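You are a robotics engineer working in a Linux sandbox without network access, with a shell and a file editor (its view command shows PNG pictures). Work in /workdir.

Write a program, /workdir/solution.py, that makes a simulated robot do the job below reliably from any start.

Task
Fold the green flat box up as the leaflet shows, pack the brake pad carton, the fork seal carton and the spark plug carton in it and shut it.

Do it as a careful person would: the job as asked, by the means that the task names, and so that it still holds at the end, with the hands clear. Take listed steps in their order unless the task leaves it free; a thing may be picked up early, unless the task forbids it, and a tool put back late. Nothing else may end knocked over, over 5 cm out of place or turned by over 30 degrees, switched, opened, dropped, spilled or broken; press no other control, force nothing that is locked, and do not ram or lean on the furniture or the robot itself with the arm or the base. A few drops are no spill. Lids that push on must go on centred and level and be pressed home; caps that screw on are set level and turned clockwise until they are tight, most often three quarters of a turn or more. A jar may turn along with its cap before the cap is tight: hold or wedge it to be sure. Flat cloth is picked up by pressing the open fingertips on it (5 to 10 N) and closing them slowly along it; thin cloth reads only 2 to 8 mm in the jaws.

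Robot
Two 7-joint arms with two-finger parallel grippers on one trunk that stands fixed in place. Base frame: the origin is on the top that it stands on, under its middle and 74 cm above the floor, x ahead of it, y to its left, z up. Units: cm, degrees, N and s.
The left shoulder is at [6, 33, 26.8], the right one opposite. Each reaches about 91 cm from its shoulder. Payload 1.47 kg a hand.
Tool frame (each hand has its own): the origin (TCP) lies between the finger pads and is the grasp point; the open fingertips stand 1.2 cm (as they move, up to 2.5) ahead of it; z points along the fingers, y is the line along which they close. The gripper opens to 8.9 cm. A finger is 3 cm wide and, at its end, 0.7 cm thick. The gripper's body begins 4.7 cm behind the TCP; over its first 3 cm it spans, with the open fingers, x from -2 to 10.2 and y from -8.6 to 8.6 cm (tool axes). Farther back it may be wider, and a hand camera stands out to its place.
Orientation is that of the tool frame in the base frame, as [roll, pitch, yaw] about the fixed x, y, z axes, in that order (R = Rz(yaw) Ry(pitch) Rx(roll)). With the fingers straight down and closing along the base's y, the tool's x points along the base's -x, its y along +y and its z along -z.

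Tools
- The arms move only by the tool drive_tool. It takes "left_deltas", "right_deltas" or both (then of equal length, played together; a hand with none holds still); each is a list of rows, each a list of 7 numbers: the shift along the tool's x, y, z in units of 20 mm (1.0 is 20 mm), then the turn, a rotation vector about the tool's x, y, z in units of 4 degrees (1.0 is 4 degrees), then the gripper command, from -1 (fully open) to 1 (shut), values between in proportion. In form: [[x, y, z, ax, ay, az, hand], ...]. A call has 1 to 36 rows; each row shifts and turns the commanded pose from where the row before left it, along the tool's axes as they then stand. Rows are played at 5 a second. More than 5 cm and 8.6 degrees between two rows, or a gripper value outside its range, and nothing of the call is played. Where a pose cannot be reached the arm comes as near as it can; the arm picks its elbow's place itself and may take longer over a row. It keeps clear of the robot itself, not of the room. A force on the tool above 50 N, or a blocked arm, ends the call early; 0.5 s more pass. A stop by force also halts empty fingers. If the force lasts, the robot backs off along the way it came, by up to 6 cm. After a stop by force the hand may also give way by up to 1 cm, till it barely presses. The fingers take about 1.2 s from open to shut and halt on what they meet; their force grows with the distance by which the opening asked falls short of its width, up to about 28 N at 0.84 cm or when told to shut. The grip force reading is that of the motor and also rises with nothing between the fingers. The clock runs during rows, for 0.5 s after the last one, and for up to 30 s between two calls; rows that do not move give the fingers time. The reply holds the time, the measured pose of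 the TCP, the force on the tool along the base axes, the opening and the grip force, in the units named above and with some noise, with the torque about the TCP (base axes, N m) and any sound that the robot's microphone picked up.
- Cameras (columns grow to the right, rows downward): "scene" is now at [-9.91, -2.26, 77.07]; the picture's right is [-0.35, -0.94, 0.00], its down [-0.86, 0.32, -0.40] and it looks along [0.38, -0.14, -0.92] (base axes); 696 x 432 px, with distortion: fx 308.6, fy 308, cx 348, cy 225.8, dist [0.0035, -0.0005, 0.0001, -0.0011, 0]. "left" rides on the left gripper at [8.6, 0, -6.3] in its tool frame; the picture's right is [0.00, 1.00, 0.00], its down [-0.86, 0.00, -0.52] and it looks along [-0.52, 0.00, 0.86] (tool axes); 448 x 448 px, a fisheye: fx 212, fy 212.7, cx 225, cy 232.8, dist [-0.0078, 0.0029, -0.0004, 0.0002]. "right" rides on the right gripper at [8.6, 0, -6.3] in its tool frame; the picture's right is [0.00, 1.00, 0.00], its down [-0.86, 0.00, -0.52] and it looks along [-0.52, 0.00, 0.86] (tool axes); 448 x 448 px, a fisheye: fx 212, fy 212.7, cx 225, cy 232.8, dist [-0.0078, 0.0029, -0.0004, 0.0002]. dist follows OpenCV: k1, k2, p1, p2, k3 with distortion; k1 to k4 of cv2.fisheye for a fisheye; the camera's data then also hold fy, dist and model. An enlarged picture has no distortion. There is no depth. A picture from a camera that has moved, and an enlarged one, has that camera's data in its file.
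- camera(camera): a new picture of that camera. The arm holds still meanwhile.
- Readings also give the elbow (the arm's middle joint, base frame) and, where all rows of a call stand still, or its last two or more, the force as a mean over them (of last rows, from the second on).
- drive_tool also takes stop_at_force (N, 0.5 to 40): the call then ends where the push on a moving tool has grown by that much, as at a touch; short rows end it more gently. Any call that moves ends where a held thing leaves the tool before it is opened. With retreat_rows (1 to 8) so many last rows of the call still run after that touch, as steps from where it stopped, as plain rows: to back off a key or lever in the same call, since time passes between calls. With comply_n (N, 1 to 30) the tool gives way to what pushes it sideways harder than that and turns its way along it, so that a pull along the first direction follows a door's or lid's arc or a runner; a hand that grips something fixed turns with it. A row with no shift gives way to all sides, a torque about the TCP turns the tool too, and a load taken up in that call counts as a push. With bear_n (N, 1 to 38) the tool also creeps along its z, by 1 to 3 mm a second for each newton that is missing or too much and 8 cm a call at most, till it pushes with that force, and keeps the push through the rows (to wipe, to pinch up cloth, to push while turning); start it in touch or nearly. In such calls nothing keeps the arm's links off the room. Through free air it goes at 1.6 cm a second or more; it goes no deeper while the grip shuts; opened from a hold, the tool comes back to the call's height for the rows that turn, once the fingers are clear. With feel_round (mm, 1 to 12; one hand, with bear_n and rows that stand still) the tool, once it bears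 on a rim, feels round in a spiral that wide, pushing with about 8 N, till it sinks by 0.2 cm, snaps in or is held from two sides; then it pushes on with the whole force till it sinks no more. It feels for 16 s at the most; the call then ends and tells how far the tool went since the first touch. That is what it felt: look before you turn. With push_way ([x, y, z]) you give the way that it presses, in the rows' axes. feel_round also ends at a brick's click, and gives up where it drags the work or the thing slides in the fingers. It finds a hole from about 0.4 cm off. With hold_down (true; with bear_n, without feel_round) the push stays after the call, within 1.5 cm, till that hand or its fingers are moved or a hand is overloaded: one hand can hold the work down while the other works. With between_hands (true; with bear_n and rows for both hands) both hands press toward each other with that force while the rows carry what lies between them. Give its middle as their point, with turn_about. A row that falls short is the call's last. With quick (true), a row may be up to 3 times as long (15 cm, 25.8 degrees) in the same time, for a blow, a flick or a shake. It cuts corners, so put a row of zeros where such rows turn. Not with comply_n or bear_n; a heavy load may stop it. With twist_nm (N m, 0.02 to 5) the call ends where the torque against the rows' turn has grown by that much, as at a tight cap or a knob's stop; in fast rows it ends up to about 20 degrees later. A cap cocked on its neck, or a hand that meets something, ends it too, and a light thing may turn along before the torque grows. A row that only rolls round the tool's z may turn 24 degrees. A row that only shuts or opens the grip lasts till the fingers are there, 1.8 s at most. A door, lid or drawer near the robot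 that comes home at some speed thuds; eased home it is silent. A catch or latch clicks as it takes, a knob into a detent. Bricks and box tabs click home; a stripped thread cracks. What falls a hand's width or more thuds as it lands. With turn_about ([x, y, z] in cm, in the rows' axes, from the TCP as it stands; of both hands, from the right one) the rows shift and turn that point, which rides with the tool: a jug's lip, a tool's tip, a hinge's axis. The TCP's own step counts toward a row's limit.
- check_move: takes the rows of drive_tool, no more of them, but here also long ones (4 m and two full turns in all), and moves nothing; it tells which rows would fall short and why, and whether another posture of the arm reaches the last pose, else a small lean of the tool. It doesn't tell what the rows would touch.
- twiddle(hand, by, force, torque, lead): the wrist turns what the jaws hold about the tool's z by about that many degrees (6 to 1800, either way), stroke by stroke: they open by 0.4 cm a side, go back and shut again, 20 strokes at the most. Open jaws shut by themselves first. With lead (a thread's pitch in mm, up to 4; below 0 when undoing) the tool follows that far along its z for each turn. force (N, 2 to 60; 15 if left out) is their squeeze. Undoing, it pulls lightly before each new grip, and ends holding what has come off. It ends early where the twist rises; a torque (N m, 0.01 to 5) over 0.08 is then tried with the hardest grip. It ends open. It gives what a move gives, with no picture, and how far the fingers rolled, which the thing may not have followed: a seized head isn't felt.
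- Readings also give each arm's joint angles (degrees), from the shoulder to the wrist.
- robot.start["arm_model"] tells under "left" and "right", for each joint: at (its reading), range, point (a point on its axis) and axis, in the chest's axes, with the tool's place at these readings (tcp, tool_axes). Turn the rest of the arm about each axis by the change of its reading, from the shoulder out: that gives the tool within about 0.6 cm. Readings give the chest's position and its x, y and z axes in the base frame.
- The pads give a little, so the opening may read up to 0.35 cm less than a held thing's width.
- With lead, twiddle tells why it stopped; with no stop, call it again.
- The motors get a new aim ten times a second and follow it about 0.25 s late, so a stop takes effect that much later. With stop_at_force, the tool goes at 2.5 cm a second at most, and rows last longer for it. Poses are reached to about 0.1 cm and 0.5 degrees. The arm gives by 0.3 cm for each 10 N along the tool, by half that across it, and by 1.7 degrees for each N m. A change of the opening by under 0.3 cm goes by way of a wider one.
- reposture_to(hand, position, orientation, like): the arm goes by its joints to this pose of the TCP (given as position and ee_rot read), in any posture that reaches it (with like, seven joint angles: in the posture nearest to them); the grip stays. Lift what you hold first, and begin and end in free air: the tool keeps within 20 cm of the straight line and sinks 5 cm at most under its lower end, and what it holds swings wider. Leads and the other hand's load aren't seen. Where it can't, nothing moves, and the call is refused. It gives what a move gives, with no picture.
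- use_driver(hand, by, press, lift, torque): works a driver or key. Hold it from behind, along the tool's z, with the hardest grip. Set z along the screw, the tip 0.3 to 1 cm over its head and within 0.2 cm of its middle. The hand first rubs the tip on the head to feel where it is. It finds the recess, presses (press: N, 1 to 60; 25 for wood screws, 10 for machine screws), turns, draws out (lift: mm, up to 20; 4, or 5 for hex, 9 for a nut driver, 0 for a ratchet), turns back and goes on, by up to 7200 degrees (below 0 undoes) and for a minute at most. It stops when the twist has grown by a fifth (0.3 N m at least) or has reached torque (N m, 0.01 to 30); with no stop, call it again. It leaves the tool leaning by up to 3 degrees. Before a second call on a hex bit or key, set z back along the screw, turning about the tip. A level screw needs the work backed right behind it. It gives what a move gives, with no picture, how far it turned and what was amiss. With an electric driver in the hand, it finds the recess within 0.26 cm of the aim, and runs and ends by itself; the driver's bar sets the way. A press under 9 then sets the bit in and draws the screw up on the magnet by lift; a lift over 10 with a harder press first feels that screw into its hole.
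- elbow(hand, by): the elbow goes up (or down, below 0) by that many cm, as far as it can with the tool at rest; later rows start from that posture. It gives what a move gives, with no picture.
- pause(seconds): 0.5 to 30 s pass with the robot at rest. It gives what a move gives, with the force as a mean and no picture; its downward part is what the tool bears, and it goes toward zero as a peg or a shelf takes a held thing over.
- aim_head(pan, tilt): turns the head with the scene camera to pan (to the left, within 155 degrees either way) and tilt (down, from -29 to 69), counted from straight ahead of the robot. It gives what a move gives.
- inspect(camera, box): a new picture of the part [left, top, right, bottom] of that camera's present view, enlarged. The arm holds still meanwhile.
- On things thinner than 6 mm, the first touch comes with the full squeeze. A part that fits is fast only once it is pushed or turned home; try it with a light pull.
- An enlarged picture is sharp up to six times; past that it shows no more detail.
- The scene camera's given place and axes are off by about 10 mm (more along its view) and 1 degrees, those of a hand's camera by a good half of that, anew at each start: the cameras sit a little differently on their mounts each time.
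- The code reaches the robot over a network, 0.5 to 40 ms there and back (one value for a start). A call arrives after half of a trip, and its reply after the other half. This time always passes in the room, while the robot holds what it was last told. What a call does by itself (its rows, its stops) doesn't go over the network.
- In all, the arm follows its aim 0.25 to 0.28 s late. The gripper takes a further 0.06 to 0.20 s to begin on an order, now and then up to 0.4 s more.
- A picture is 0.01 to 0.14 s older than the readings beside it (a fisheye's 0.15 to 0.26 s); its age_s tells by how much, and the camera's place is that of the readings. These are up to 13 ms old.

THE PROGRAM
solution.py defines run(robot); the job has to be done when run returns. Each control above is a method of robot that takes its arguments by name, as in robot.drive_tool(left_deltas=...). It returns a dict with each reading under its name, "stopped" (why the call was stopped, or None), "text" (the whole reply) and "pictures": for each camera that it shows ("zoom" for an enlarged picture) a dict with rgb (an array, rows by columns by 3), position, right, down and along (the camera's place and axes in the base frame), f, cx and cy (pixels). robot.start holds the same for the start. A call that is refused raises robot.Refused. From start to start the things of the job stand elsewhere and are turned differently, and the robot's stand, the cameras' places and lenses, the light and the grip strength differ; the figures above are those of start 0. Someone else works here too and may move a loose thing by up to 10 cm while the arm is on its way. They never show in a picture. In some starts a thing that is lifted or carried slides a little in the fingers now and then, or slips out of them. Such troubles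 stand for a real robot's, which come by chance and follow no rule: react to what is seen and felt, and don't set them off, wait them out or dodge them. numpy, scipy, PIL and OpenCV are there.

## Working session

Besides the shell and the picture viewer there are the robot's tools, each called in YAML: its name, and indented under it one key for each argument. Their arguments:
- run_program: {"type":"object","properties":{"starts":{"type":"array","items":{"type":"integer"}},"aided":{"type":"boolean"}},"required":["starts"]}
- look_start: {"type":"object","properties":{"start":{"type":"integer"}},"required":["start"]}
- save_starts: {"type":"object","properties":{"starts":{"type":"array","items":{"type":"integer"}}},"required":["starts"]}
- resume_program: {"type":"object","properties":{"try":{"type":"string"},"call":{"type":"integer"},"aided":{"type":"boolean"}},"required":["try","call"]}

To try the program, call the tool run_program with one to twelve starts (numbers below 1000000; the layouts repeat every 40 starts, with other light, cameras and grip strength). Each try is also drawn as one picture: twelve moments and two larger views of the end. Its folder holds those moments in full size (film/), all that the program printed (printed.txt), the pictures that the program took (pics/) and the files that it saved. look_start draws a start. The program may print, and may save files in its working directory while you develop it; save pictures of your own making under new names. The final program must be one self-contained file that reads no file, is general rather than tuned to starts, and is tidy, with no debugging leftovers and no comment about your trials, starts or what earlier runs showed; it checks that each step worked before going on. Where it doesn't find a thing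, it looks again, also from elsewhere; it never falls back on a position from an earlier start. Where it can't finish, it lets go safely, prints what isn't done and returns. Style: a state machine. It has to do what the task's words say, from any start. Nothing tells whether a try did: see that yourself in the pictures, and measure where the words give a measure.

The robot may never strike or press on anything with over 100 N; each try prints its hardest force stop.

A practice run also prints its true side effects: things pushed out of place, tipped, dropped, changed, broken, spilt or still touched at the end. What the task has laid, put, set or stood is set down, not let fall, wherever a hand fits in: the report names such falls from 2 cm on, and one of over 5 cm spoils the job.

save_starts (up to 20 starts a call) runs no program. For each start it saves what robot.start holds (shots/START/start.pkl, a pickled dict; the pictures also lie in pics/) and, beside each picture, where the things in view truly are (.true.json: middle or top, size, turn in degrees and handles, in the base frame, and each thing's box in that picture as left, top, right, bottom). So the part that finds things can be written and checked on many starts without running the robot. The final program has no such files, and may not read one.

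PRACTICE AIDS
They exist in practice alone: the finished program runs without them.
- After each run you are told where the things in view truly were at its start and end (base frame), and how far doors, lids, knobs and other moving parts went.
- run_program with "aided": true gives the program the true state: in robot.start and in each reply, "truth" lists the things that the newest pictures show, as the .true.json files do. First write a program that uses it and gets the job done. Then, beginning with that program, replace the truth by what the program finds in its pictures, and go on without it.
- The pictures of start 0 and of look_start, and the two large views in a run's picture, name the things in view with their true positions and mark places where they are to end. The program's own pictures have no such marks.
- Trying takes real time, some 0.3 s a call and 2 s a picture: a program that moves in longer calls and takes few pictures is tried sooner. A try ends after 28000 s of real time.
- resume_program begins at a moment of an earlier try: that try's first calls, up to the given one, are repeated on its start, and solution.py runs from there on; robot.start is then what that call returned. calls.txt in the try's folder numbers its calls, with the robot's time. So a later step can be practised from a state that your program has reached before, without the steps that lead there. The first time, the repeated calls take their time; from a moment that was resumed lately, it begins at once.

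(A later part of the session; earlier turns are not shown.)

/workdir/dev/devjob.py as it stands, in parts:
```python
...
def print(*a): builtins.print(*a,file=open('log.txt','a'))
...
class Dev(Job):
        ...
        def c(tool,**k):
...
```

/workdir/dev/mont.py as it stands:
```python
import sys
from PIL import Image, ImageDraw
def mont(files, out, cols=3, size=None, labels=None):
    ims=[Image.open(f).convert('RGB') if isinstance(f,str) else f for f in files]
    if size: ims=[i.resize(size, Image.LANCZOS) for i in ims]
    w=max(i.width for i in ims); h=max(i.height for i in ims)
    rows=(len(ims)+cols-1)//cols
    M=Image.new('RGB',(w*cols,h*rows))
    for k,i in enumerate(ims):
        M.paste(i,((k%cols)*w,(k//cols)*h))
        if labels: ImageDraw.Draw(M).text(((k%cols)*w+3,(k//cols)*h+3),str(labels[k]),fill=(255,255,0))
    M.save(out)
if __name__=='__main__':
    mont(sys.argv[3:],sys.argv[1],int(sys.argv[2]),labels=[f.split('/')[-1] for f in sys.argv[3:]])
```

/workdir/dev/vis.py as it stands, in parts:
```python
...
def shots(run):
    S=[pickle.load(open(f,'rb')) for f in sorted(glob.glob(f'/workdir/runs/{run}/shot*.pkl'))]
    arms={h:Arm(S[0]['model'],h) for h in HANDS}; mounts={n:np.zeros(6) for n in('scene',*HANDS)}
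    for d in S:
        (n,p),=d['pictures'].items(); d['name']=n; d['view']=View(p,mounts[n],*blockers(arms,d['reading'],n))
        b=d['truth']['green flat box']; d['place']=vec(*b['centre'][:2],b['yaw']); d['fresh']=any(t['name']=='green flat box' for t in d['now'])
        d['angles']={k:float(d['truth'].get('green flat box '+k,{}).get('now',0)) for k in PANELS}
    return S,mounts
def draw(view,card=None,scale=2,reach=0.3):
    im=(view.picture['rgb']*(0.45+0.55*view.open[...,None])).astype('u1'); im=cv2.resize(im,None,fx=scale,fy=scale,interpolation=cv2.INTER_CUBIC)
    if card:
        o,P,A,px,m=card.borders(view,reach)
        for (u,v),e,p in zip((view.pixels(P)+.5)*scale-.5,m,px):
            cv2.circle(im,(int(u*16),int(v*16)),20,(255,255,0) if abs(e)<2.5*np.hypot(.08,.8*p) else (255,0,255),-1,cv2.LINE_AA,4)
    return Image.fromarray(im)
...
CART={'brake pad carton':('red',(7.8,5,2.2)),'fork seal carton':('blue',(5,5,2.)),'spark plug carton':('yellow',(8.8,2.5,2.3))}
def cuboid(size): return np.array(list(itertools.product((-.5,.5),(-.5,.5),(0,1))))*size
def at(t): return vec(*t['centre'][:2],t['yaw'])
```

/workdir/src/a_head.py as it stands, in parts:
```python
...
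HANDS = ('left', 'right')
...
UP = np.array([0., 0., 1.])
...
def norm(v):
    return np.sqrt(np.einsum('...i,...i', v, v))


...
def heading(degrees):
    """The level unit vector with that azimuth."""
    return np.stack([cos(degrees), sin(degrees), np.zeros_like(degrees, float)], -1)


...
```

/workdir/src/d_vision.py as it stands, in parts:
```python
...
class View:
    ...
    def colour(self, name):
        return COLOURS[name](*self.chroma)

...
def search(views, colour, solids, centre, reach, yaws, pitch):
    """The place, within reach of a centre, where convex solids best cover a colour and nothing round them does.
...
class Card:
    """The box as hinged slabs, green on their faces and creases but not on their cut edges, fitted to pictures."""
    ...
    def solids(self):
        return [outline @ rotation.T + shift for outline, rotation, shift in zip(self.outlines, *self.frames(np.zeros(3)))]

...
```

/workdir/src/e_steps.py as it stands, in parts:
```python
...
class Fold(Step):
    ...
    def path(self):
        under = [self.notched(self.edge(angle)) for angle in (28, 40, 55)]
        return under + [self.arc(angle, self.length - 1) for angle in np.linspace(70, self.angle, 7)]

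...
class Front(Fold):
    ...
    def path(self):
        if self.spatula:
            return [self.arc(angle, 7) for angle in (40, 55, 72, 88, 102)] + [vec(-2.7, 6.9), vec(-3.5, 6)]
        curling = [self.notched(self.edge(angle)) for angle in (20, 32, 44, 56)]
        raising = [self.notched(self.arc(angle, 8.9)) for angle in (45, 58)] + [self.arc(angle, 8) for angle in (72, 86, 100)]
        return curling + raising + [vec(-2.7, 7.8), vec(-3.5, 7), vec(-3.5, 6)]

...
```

```bash
cd /workdir; cat > /tmp/w9.py <<'EOF'
import sys; sys.path.insert(0,'/workdir/dev')
exec(open('/workdir/dev/vis.py').read())
rng=np.random.default_rng(0)
for st in sys.argv[1:]:
    S,M=shots(f'061_start{st}'); c=Card()
    flat=[k for k,d in enumerate(S) if max(map(abs,d['angles'].values()))<2 and d['name']!='scene']
    k0=next(k for k in flat if [d['name'][0] for d in S[k:k+6]]==list('lllrrr'))
    c.place=S[k0]['place']+[.5,-.5,1]; q=c.fit([d['view'] for d in S[k0:k0+6]],mounts=[(M[h],[.5]*6) for h in HANDS]); print('START',st)
    for k,d in enumerate(S):
        if d['name']=='scene': continue
        tcp=np.array(d['reading'][d['name']+'_position'])
        for t in d['now']:
            if t['name'] in CART and norm(tcp[:2]-t['centre'][:2])<6 and d['reading'][d['name']+'_gripper_width']>2 or t['name'] in CART and len(d['done'])==11 and d['angles']['lid']<40:
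                col,size=CART[t['name']]; s=90 if col=='blue' else 180; so=[cuboid(size)+UP*(t['centre'][2]-size[2]/2)]; t0=time.time()
                p,a,b=search([d['view']],col,so,at(t)+rng.normal(size=3)*3,13,np.arange(0,s,15.),.4)
                p,a2,b2=search([d['view']],col,so,p,1.5,p[2]+np.arange(-12,13,1.5),.1); e=p-at(t); e[2]=(e[2]+s/2)%s-s/2
                print(k,col,f'z{tcp[2]:.0f} {a:.2f} {b:.2f} | {a2:.2f} {b2:.2f}',e,f'{time.time()-t0:.1f}s')
EOF
export OMP_NUM_THREADS=1 OPENBLAS_NUM_THREADS=1; python /tmp/w9.py 88 33 153
```

```text
START 88
0 blue z12 1.00 0.95 | 1.00 0.98 [-0.02 -0.1  -3.5 ] 0.1s
1 blue z6 1.00 0.94 | 1.00 0.98 [-0.09 -0.11 -2.  ] 0.1s
2 yellow z12 1.00 0.93 | 1.00 0.96 [ 0.01  0.04 -0.5 ] 0.1s
3 yellow z6 1.00 0.94 | 1.00 0.98 [-0.1   0.13 -0.5 ] 0.1s
4 red z12 1.00 0.90 | 1.00 0.99 [ 0.12  0.04 -1.  ] 0.1s
5 red z6 1.00 0.95 | 1.00 0.97 [-0.1  -0.03 -2.5 ] 0.1s
61 blue z6 1.00 0.91 | 1.00 0.98 [ 0.03  0.03 -4.5 ] 0.1s
62 yellow z12 1.00 0.97 | 1.00 0.97 [-0.1  0.1 -1.5] 0.1s
63 yellow z6 1.00 0.97 | 1.00 0.99 [ 0.01 -0.02  0.  ] 0.1s
64 red z12 1.00 0.96 | 1.00 0.97 [-0.07  0.13 -1.5 ] 0.1s
65 red z6 1.00 0.79 | 1.00 0.80 [ -1.23  -0.53 -49.5 ] 0.1s
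66 red z14 1.00 0.85 | 1.00 0.89 [ 0.22 -0.06 -1.  ] 0.1s
66 blue z14 1.00 0.97 | 1.00 0.98 [0.14 0.11 0.5 ] 0.1s
66 yellow z14 1.00 0.89 | 1.00 0.96 [ 0.18 -0.18  0.5 ] 0.1s
67 red z12 0.01 0.94 | 0.00 0.99 [ 6.44 15.34 -7.  ] 0.1s
67 blue z12 0.14 0.73 | 0.15 0.77 [ -5.04  -0.63 -32.5 ] 0.1s
67 yellow z12 0.59 0.85 | 0.53 0.87 [ -0.5    0.95 -34.  ] 0.1s
START 33
0 blue z12 1.00 0.94 | 1.00 0.98 [-0.02  0.19 -2.  ] 0.1s
1 blue z6 1.00 0.92 | 1.00 0.98 [ 0.03  0.19 -2.  ] 0.1s
2 yellow z12 1.00 0.91 | 1.00 0.96 [-0.11  0.15 -1.5 ] 0.1s
3 yellow z6 1.00 0.83 | 1.00 0.94 [-0.01  0.19 -1.5 ] 0.1s
4 red z12 1.00 0.96 | 1.00 0.99 [-0.09  0.09  0.  ] 0.1s
5 red z6 1.00 0.90 | 1.00 0.98 [ 0.05  0.16 -1.5 ] 0.1s
61 blue z6 1.00 0.92 | 0.99 0.98 [-0.01 -0.04 -3.  ] 0.1s
63 yellow z6 1.00 0.97 | 1.00 0.99 [-0.09 -0.15  0.  ] 0.1s
64 red z12 1.00 0.96 | 1.00 0.98 [ 0.04  0.02 -1.5 ] 0.1s
65 red z12 1.00 0.77 | 1.00 0.81 [  0.55   0.61 -42.  ] 0.1s
66 red z6 1.00 0.80 | 1.00 0.87 [ 0.   -0.13  1.5 ] 0.1s
67 red z14 1.00 0.89 | 1.00 0.90 [-0.03 -0.31 -7.  ] 0.1s
67 blue z14 1.00 0.94 | 1.00 0.99 [ 0.18 -0.16 -1.  ] 0.1s
67 yellow z14 1.00 0.95 | 1.00 0.94 [ 0.04 -0.28 -2.5 ] 0.1s
68 red z12 0.00 0.95 | 0.00 0.99 [-10.81  -0.85  33.5 ] 0.1s
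68 blue z12 0.41 0.83 | 0.39 0.82 [-0.92  4.04 27.5 ] 0.1s
68 yellow z12 0.42 0.91 | 0.45 0.89 [ -3.2    2.11 -53.5 ] 0.1s
START 153
0 blue z12 1.00 0.95 | 1.00 0.97 [-0.09  0.18 -3.5 ] 0.0s
1 blue z6 0.99 0.94 | 0.99 0.97 [-0.14  0.16 -3.5 ] 0.1s
2 yellow z12 1.00 0.89 | 1.00 0.99 [-0.15 -0.04 -1.5 ] 0.1s
3 yellow z7 1.00 0.92 | 1.00 0.99 [-0.17  0.07 -1.5 ] 0.1s
4 red z12 1.00 0.81 | 1.00 0.87 [-0.12  0.12 -1.5 ] 0.1s
5 red z6 1.00 0.83 | 1.00 0.89 [-0.12  0.13 -1.5 ] 0.1s
76 blue z6 1.00 0.85 | 0.99 0.94 [-0.04  0.23 -3.  ] 0.1s
78 yellow z6 1.00 0.96 | 1.00 0.99 [ 0.02 -0.01  0.  ] 0.1s
79 red z12 1.00 0.86 | 1.00 0.95 [ 0.03  0.18 -3.  ] 0.1s
80 red z6 1.00 0.84 | 1.00 0.93 [ 0.11 -0.03 -1.5 ] 0.1s
81 red z14 1.00 0.89 | 1.00 0.87 [  0.08  -0.43 -10.  ] 0.1s
81 blue z14 1.00 0.93 | 1.00 0.97 [ 0.13 -0.09 -2.5 ] 0.1s
81 yellow z14 1.00 0.89 | 1.00 0.97 [ 0.1   0.09 -1.  ] 0.1s
82 red z12 0.05 0.78 | 0.06 0.80 [ 1.77  0.41 51.5 ] 0.1s
82 blue z12 0.37 0.80 | 0.36 0.78 [-0.84  4.32 20.  ] 0.1s
82 yellow z12 0.66 0.77 | 0.63 0.80 [  0.77  -1.91 -28.  ] 0.1s
```

```bash
cd /workdir; cat > /tmp/w10.py <<'EOF'
import sys; sys.path.insert(0,'/workdir/dev')
exec(open('/workdir/dev/vis.py').read())
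rng=np.random.default_rng(0)
for st in sys.argv[1:]:
    S,M=shots(f'061_start{st}'); c=Card()
    flat=[k for k,d in enumerate(S) if max(map(abs,d['angles'].values()))<2 and d['name']!='scene']
    k0=next(k for k in flat if [d['name'][0] for d in S[k:k+6]]==list('lllrrr'))
    c.place=S[k0]['place']+[.5,-.5,1]; q=c.fit([d['view'] for d in S[k0:k0+6]],mounts=[(M[h],[.5]*6) for h in HANDS]); print('START',st)
    k=k0+6; groups=[]
    while k<len(S):
        n=2 if k+1<len(S) and S[k]['name']=='left' and S[k+1]['name']=='right' and S[k+1]['reading']['clock']-S[k]['reading']['clock']<0.6 else 1
        groups.append((k,S[k:k+n])); k+=n
    for k,G in groups:
        d=G[-1]; V=[g['view'] for g in G]; c.angles=dict(d['angles'])
        if G[0]['name']=='scene' or len(d['done'])==10: continue
        w=rng.uniform(0,360); e0=heading(w)*rng.uniform(1.5,10)+UP*rng.normal()*12; c.place=d['place']+e0; p0=c.place.copy()
        q0=c.fit(V); e1=c.place-d['place']; c.angles=dict(d['angles']); t=time.time()
        p,a,b=search(V,'green',c.solids(),p0,14,p0[2]+np.arange(-40,41,4.),.7); p,a,b=search(V,'green',c.solids(),p,4,p[2]+np.arange(-8,9,2.),.5)
        c.place=p; q=c.fit(V,doubt=(2,2,5))
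        print(k,len(G),len(d['done']),e0.round(0),f'direct q{q0[0]:.2f}',e1.round(1),f'| search {a:.2f} {b:.2f}',(p-d['place']).round(1),f'q{q[0]:.2f}',(c.place-d['place']).round(1),f'{time.time()-t:.1f}s')
EOF
export OMP_NUM_THREADS=1 OPENBLAS_NUM_THREADS=1; python /tmp/w10.py 48 113
```

```text
START 48
16 2 0 [-2. -3.  8.] direct q0.92 [-0.1 -0.  -0.1] | search 0.72 0.98 [-0.4 -0.1 -0.3] q0.92 [-0.1  0.  -0.2] 1.0s
18 2 0 [8. 1. 4.] direct q0.05 [8.1 1.8 3.7] | search 0.57 0.92 [-0.  -0.3  0.3] q0.87 [-0.1  0.   0.1] 0.9s
20 1 1 [-6. -5. -8.] direct q0.28 [-5.2 -5.2 -0.7] | search 0.68 0.96 [-0.4  0.1 -0.4] q0.77 [-0.1 -0.1  0. ] 0.5s
21 1 1 [ 8. -3.  0.] direct q0.38 [ 8.  -2.1  0.4] | search 0.64 0.95 [-0.5  0.2  0.5] q0.89 [-0.2 -0.   0.2] 0.5s
22 2 1 [  1.  -1. -15.] direct q0.14 [  1.1  -0.8 -10.5] | search 0.87 0.96 [-0.3  0.   1. ] q0.89 [-0.1  0.   0. ] 1.1s
24 2 1 [ 4.  8. -4.] direct q0.06 [ 2.7  7.7 -6.9] | search 0.70 0.94 [0.1 0.1 0.2] q0.97 [ 0.  -0.1 -0.2] 1.0s
26 2 2 [-2.  5. -2.] direct q0.19 [ 0.2  3.7 -0.3] | search 0.74 0.96 [-0.2  0.2  0.5] q0.98 [-0.1 -0.1 -0.1] 1.0s
28 2 2 [5. 5. 4.] direct q0.04 [5.3 4.6 7.8] | search 0.48 0.96 [0.  0.1 0.2] q0.94 [-0.1 -0.1 -0.4] 0.8s
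30 2 3 [-4. -3. -9.] direct q0.22 [-1.  -3.1 -1.8] | search 0.94 0.92 [-0.1  0.3 -0.9] q0.95 [ 0.   0.1 -0.1] 1.1s
32 2 3 [ 7. -1.  3.] direct q0.22 [ 7.9 -1.5  0.3] | search 0.85 0.87 [-0.2 -0.2  0.6] q0.85 [-0.1  0.1 -0.1] 1.0s
34 2 4 [-2. -4. -2.] direct q0.19 [-0.9 -3.3 -0.1] | search 0.88 0.91 [-0.2 -0.1  0.1] q0.92 [-0.   0.  -0.1] 1.1s
36 2 4 [-1. -6.  4.] direct q0.12 [-1.2 -5.6  1.7] | search 0.75 0.89 [ 0.1 -0.3  0.3] q0.94 [-0.  -0.  -0.2] 1.1s
38 1 5 [-9.  1.  9.] direct q0.17 [-8.8  0.6 11.6] | search 0.81 0.94 [-0.1 -0.2 -0.6] q0.90 [-0.1  0.  -0.2] 0.5s
39 1 5 [-4.  5. 18.] direct q0.06 [-4.3  4.6 18.2] | search 0.78 0.93 [ 0.  -0.1  0.2] q0.96 [-0.1 -0.  -0.1] 0.5s
40 2 5 [-4. -2.  3.] direct q0.08 [-2.4 -2.9  5.9] | search 0.88 0.96 [-0.1 -0.3 -0.8] q0.95 [-0.  -0.1 -0. ] 1.1s
42 2 5 [ 3. -2. 24.] direct q0.11 [ 3.6 -2.3 23.2] | search 0.66 0.94 [-0.1 -0.1 -0.5] q0.97 [-0. -0.  0.] 0.8s
44 2 6 [7. 4. 4.] direct q0.08 [7.2 3.9 4.6] | search 0.84 0.97 [0.2 0.1 0.3] q0.94 [-0.   0.1 -0.1] 1.1s
46 2 6 [1. 9. 8.] direct q0.22 [1.1 9.1 6. ] | search 0.48 0.92 [-0.4  0.  -2.1] q0.90 [-0.1  0.1 -0.4] 0.9s
48 2 7 [-1.  2.  5.] direct q0.61 [-0.1 -0.  -0.4] | search 0.61 0.89 [ 0.2  0.3 -0.8] q0.97 [-0.1 -0.  -0.4] 0.8s
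50 2 7 [ 1. -3. -8.] direct q0.06 [ 0.8 -2.9 -9.2] | search 0.32 0.93 [-0.2 -0.   0.1] q0.95 [-0.1 -0.   0.1] 0.7s
52 1 8 [-3.  2. 21.] direct q0.07 [-2.1  1.8 21. ] | search 0.77 0.96 [ 0.2 -0.3  0.9] q0.93 [0.  0.  0.2] 0.5s
53 1 8 [-4. -2. -3.] direct q0.19 [-2.3 -2.4 -0.8] | search 0.77 0.92 [-0.5 -0.1  0.9] q0.91 [-0.2 -0.   0.1] 0.5s
54 2 8 [3. 9. 8.] direct q0.02 [2.7 9.1 8.3] | search 0.68 0.95 [ 0.2  0.1 -0.4] q0.92 [-0.1 -0.   0.4] 0.8s
56 2 8 [5. 4. 8.] direct q0.04 [5.2 4.6 9.9] | search 0.37 0.84 [  3.    3.7 -11.8] q0.81 [-0.   0.1  0.1] 0.8s
58 2 9 [-9.  4. 22.] direct q0.05 [-9.2  3.8 21.6] | search 0.42 0.93 [-0.5 -0.5  1.9] q0.82 [-0.   0.1 -0. ] 0.8s
67 2 11 [10. -0. 11.] direct q0.02 [ 9.4 -0.7 11.2] | search 0.82 0.79 [ 0.1  0.2 -0.8] q0.76 [0.1 0.  0.1] 1.2s
74 2 11 [ 0. -6.  2.] direct q0.44 [-2.5 -4.1  0.5] | search 0.96 0.91 [-0.4 -0.2  0.3] q0.96 [0. 0. 0.] 1.0s
START 113
16 2 0 [  1.  -5. -13.] direct q0.12 [  0.2  -2.8 -11.1] | search 0.87 0.95 [-0.1  0.  -1.1] q0.88 [-0.   0.  -0.2] 0.9s
18 2 0 [-2. -9.  7.] direct q0.08 [-2.2 -9.2 10.9] | search 0.71 0.97 [ 0.3 -0.   1. ] q0.96 [ 0.2 -0.   0.1] 0.7s
20 2 1 [-1. -9. 20.] direct q0.05 [-1.4 -9.1 20.5] | search 0.77 0.98 [-0.  -0.2  0.3] q0.87 [-0.  -0.1 -0.1] 0.8s
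22 2 1 [ 9.  1. -5.] direct q0.29 [ 8.4  1.4 -7.1] | search 0.62 0.96 [-0.3 -0.4  0.8] q0.96 [-0.1 -0.1  0.3] 0.8s
24 2 2 [ 3. -1. 12.] direct q0.41 [ 2.3 -0.1  5.1] | search 0.64 0.98 [-0.1 -0.   0.4] q0.94 [-0.1  0.1  0.3] 0.8s
26 1 3 [  7.  -5. -16.] direct q0.00 [  6.5  -5.4 -16.1] | search 0.82 0.97 [ 0.  -0.1 -0.1] q0.95 [-0.1 -0.   0.1] 0.4s
27 1 3 [ 1.  8. 12.] direct q0.05 [ 0.8  8.1 12. ] | search 0.76 0.96 [ 0.2 -0.  -0.1] q0.96 [0.3 0.  0.1] 0.4s
28 2 3 [-1.  6. 10.] direct q0.26 [-0.3  5.   8.4] | search 0.87 0.97 [0.1 0.  0.5] q0.91 [0.1 0.  0.2] 0.8s
30 2 3 [ 2. -1.  7.] direct q0.95 [0.1 0.  0.1] | search 0.64 0.97 [ 0.3 -0.1 -0.5] q0.95 [0.1 0.  0. ] 0.7s
32 2 4 [-1. -1. -7.] direct q0.94 [0.  0.1 0.1] | search 0.92 0.97 [0.1 0.3 1. ] q0.95 [0.1 0.1 0.2] 0.8s
34 2 4 [8. 1. 2.] direct q0.13 [ 6.9 -0.6  1.7] | search 0.64 0.97 [0.2 0.1 0.4] q0.97 [0.1 0.1 0.2] 0.7s
36 2 5 [ 2. -1. 17.] direct q0.64 [ 0.1 -0.2  0.9] | search 0.90 0.96 [-0.  -0.2 -0.9] q0.93 [ 0.  -0.   0.1] 0.8s
38 2 5 [ 4.  2. 14.] direct q0.21 [ 2.8  2.3 11. ] | search 0.84 0.96 [-0.2 -0.3 -0. ] q0.98 [-0.  -0.1  0.1] 0.8s
40 2 6 [ 6. -1.  1.] direct q0.27 [ 4.8 -1.9  0.2] | search 0.88 0.97 [ 0.  -0.1  0.9] q0.91 [ 0.  -0.1  0.1] 0.8s
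42 2 6 [ 0.  9. -9.] direct q0.22 [ 3.1  7.7 -0.8] | search 0.39 0.96 [0.8 0.  0.8] q0.90 [ 0.2 -0.1 -0.4] 0.5s
44 1 7 [3. 3. 3.] direct q0.88 [ 0.1 -0.   0.9] | search 0.63 0.97 [ 0.  -0.2  1.1] q0.90 [ 0.  -0.1  0.7] 0.4s
45 1 7 [ -8.  -3. -13.] direct q0.02 [ -7.9  -3.  -12.3] | search 0.60 0.95 [ 0.2 -0.5 -0.5] q0.89 [ 0.  -0.2  0.4] 0.4s
46 2 7 [-1.  5. 16.] direct q0.30 [-1.1  4.1 11.7] | search 0.57 0.98 [ 0.  -0.  -0.1] q0.96 [-0.   0.   0.4] 0.6s
48 2 7 [-7. -7. 17.] direct q0.04 [-6.8 -6.5 16.3] | search 0.41 0.96 [ 0.  -0.1 -1.2] q0.90 [0.1 0.1 0.2] 0.6s
50 2 8 [-6. -2. 15.] direct q0.04 [-6.4 -2.1 15. ] | search 0.70 0.97 [-0.1 -0.  -1.3] q0.94 [ 0.1  0.1 -0. ] 0.7s
52 2 8 [3. 4. 4.] direct q0.13 [2.  3.7 5.6] | search 0.50 0.96 [0.2 0.4 0.5] q0.97 [ 0.2  0.2 -0. ] 0.6s
54 1 9 [ 8.  2. -4.] direct q0.01 [ 8.2  2.3 -4.3] | search 0.91 0.97 [ 0.1 -0.   1.7] q0.84 [ 0.  -0.1  0.7] 0.4s
55 1 9 [  1.  -1. -10.] direct q0.85 [ 0.1 -0.2 -0.2] | search 0.85 0.96 [0.3 0.  0.4] q0.84 [ 0.1 -0.1 -0.1] 0.4s
56 2 9 [6. 3. 1.] direct q0.05 [6.  3.4 0.9] | search 0.65 0.96 [-0.2  0.   1. ] q0.92 [-0.1 -0.   0.1] 0.7s
58 2 9 [-3. -9. -0.] direct q0.13 [-1.6 -9.  -2.6] | search 0.41 0.96 [-0.7  0.2  1.9] q0.97 [-0.2 -0.   0.5] 0.6s
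67 2 11 [ 1. -2. -1.] direct q0.94 [ 0.  -0.2  0.2] | search 0.82 0.80 [-0.1 -0.1  0.7] q0.95 [ 0.  -0.2 -0. ] 0.8s
74 2 11 [-5.  2.  6.] direct q0.18 [-5.2  0.7  0.4] | search 0.99 0.85 [-0.3  0.3 -1.8] q0.77 [ 0.1 -0.2  0.3] 0.9s
```

```bash
cd /workdir; cat > /tmp/w8.py <<'EOF'
import sys; sys.path.insert(0,'/workdir/dev')
exec(open('/workdir/dev/vis.py').read())
ims=[]
for st,ks in ((88,(65,66)),(33,(65,66)),(153,(4,81))):
    S,M=shots(f'061_start{st}')
    for k in ks:
        v=S[k]['view']; im=np.array(draw(v,scale=1.5)); lab=cv2.resize((v.colour('red')>0).astype('u1'),im.shape[:2]); im[cv2.morphologyEx(lab,cv2.MORPH_GRADIENT,np.ones((2,2)))>0]=(0,255,255)
        ims.append(Image.fromarray(im)); print(st,k,[v.picture['rgb'][y,224] for y in (200,220,240)])
mont(ims,'view/a.png',3)
EOF
python /tmp/w8.py
```

```text
88 65 [array([108,  34,  29], dtype=uint8), array([236,  65,  53], dtype=uint8), array([239,  67,  54], dtype=uint8)]
88 66 [array([255, 192, 178], dtype=uint8), array([95, 70,  4], dtype=uint8), array([62, 89, 65], dtype=uint8)]
33 65 [array([188,  69,  64], dtype=uint8), array([207, 107, 103], dtype=uint8), array([243, 171, 168], dtype=uint8)]
33 66 [array([46, 36, 24], dtype=uint8), array([159,  93,  93], dtype=uint8), array([202, 141, 139], dtype=uint8)]
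153 4 [array([222, 154, 157], dtype=uint8), array([254, 197, 200], dtype=uint8), array([249, 170, 173], dtype=uint8)]
153 81 [array([201,  80,  66], dtype=uint8), array([116,  82,  11], dtype=uint8), array([ 87, 117,  67], dtype=uint8)]
```

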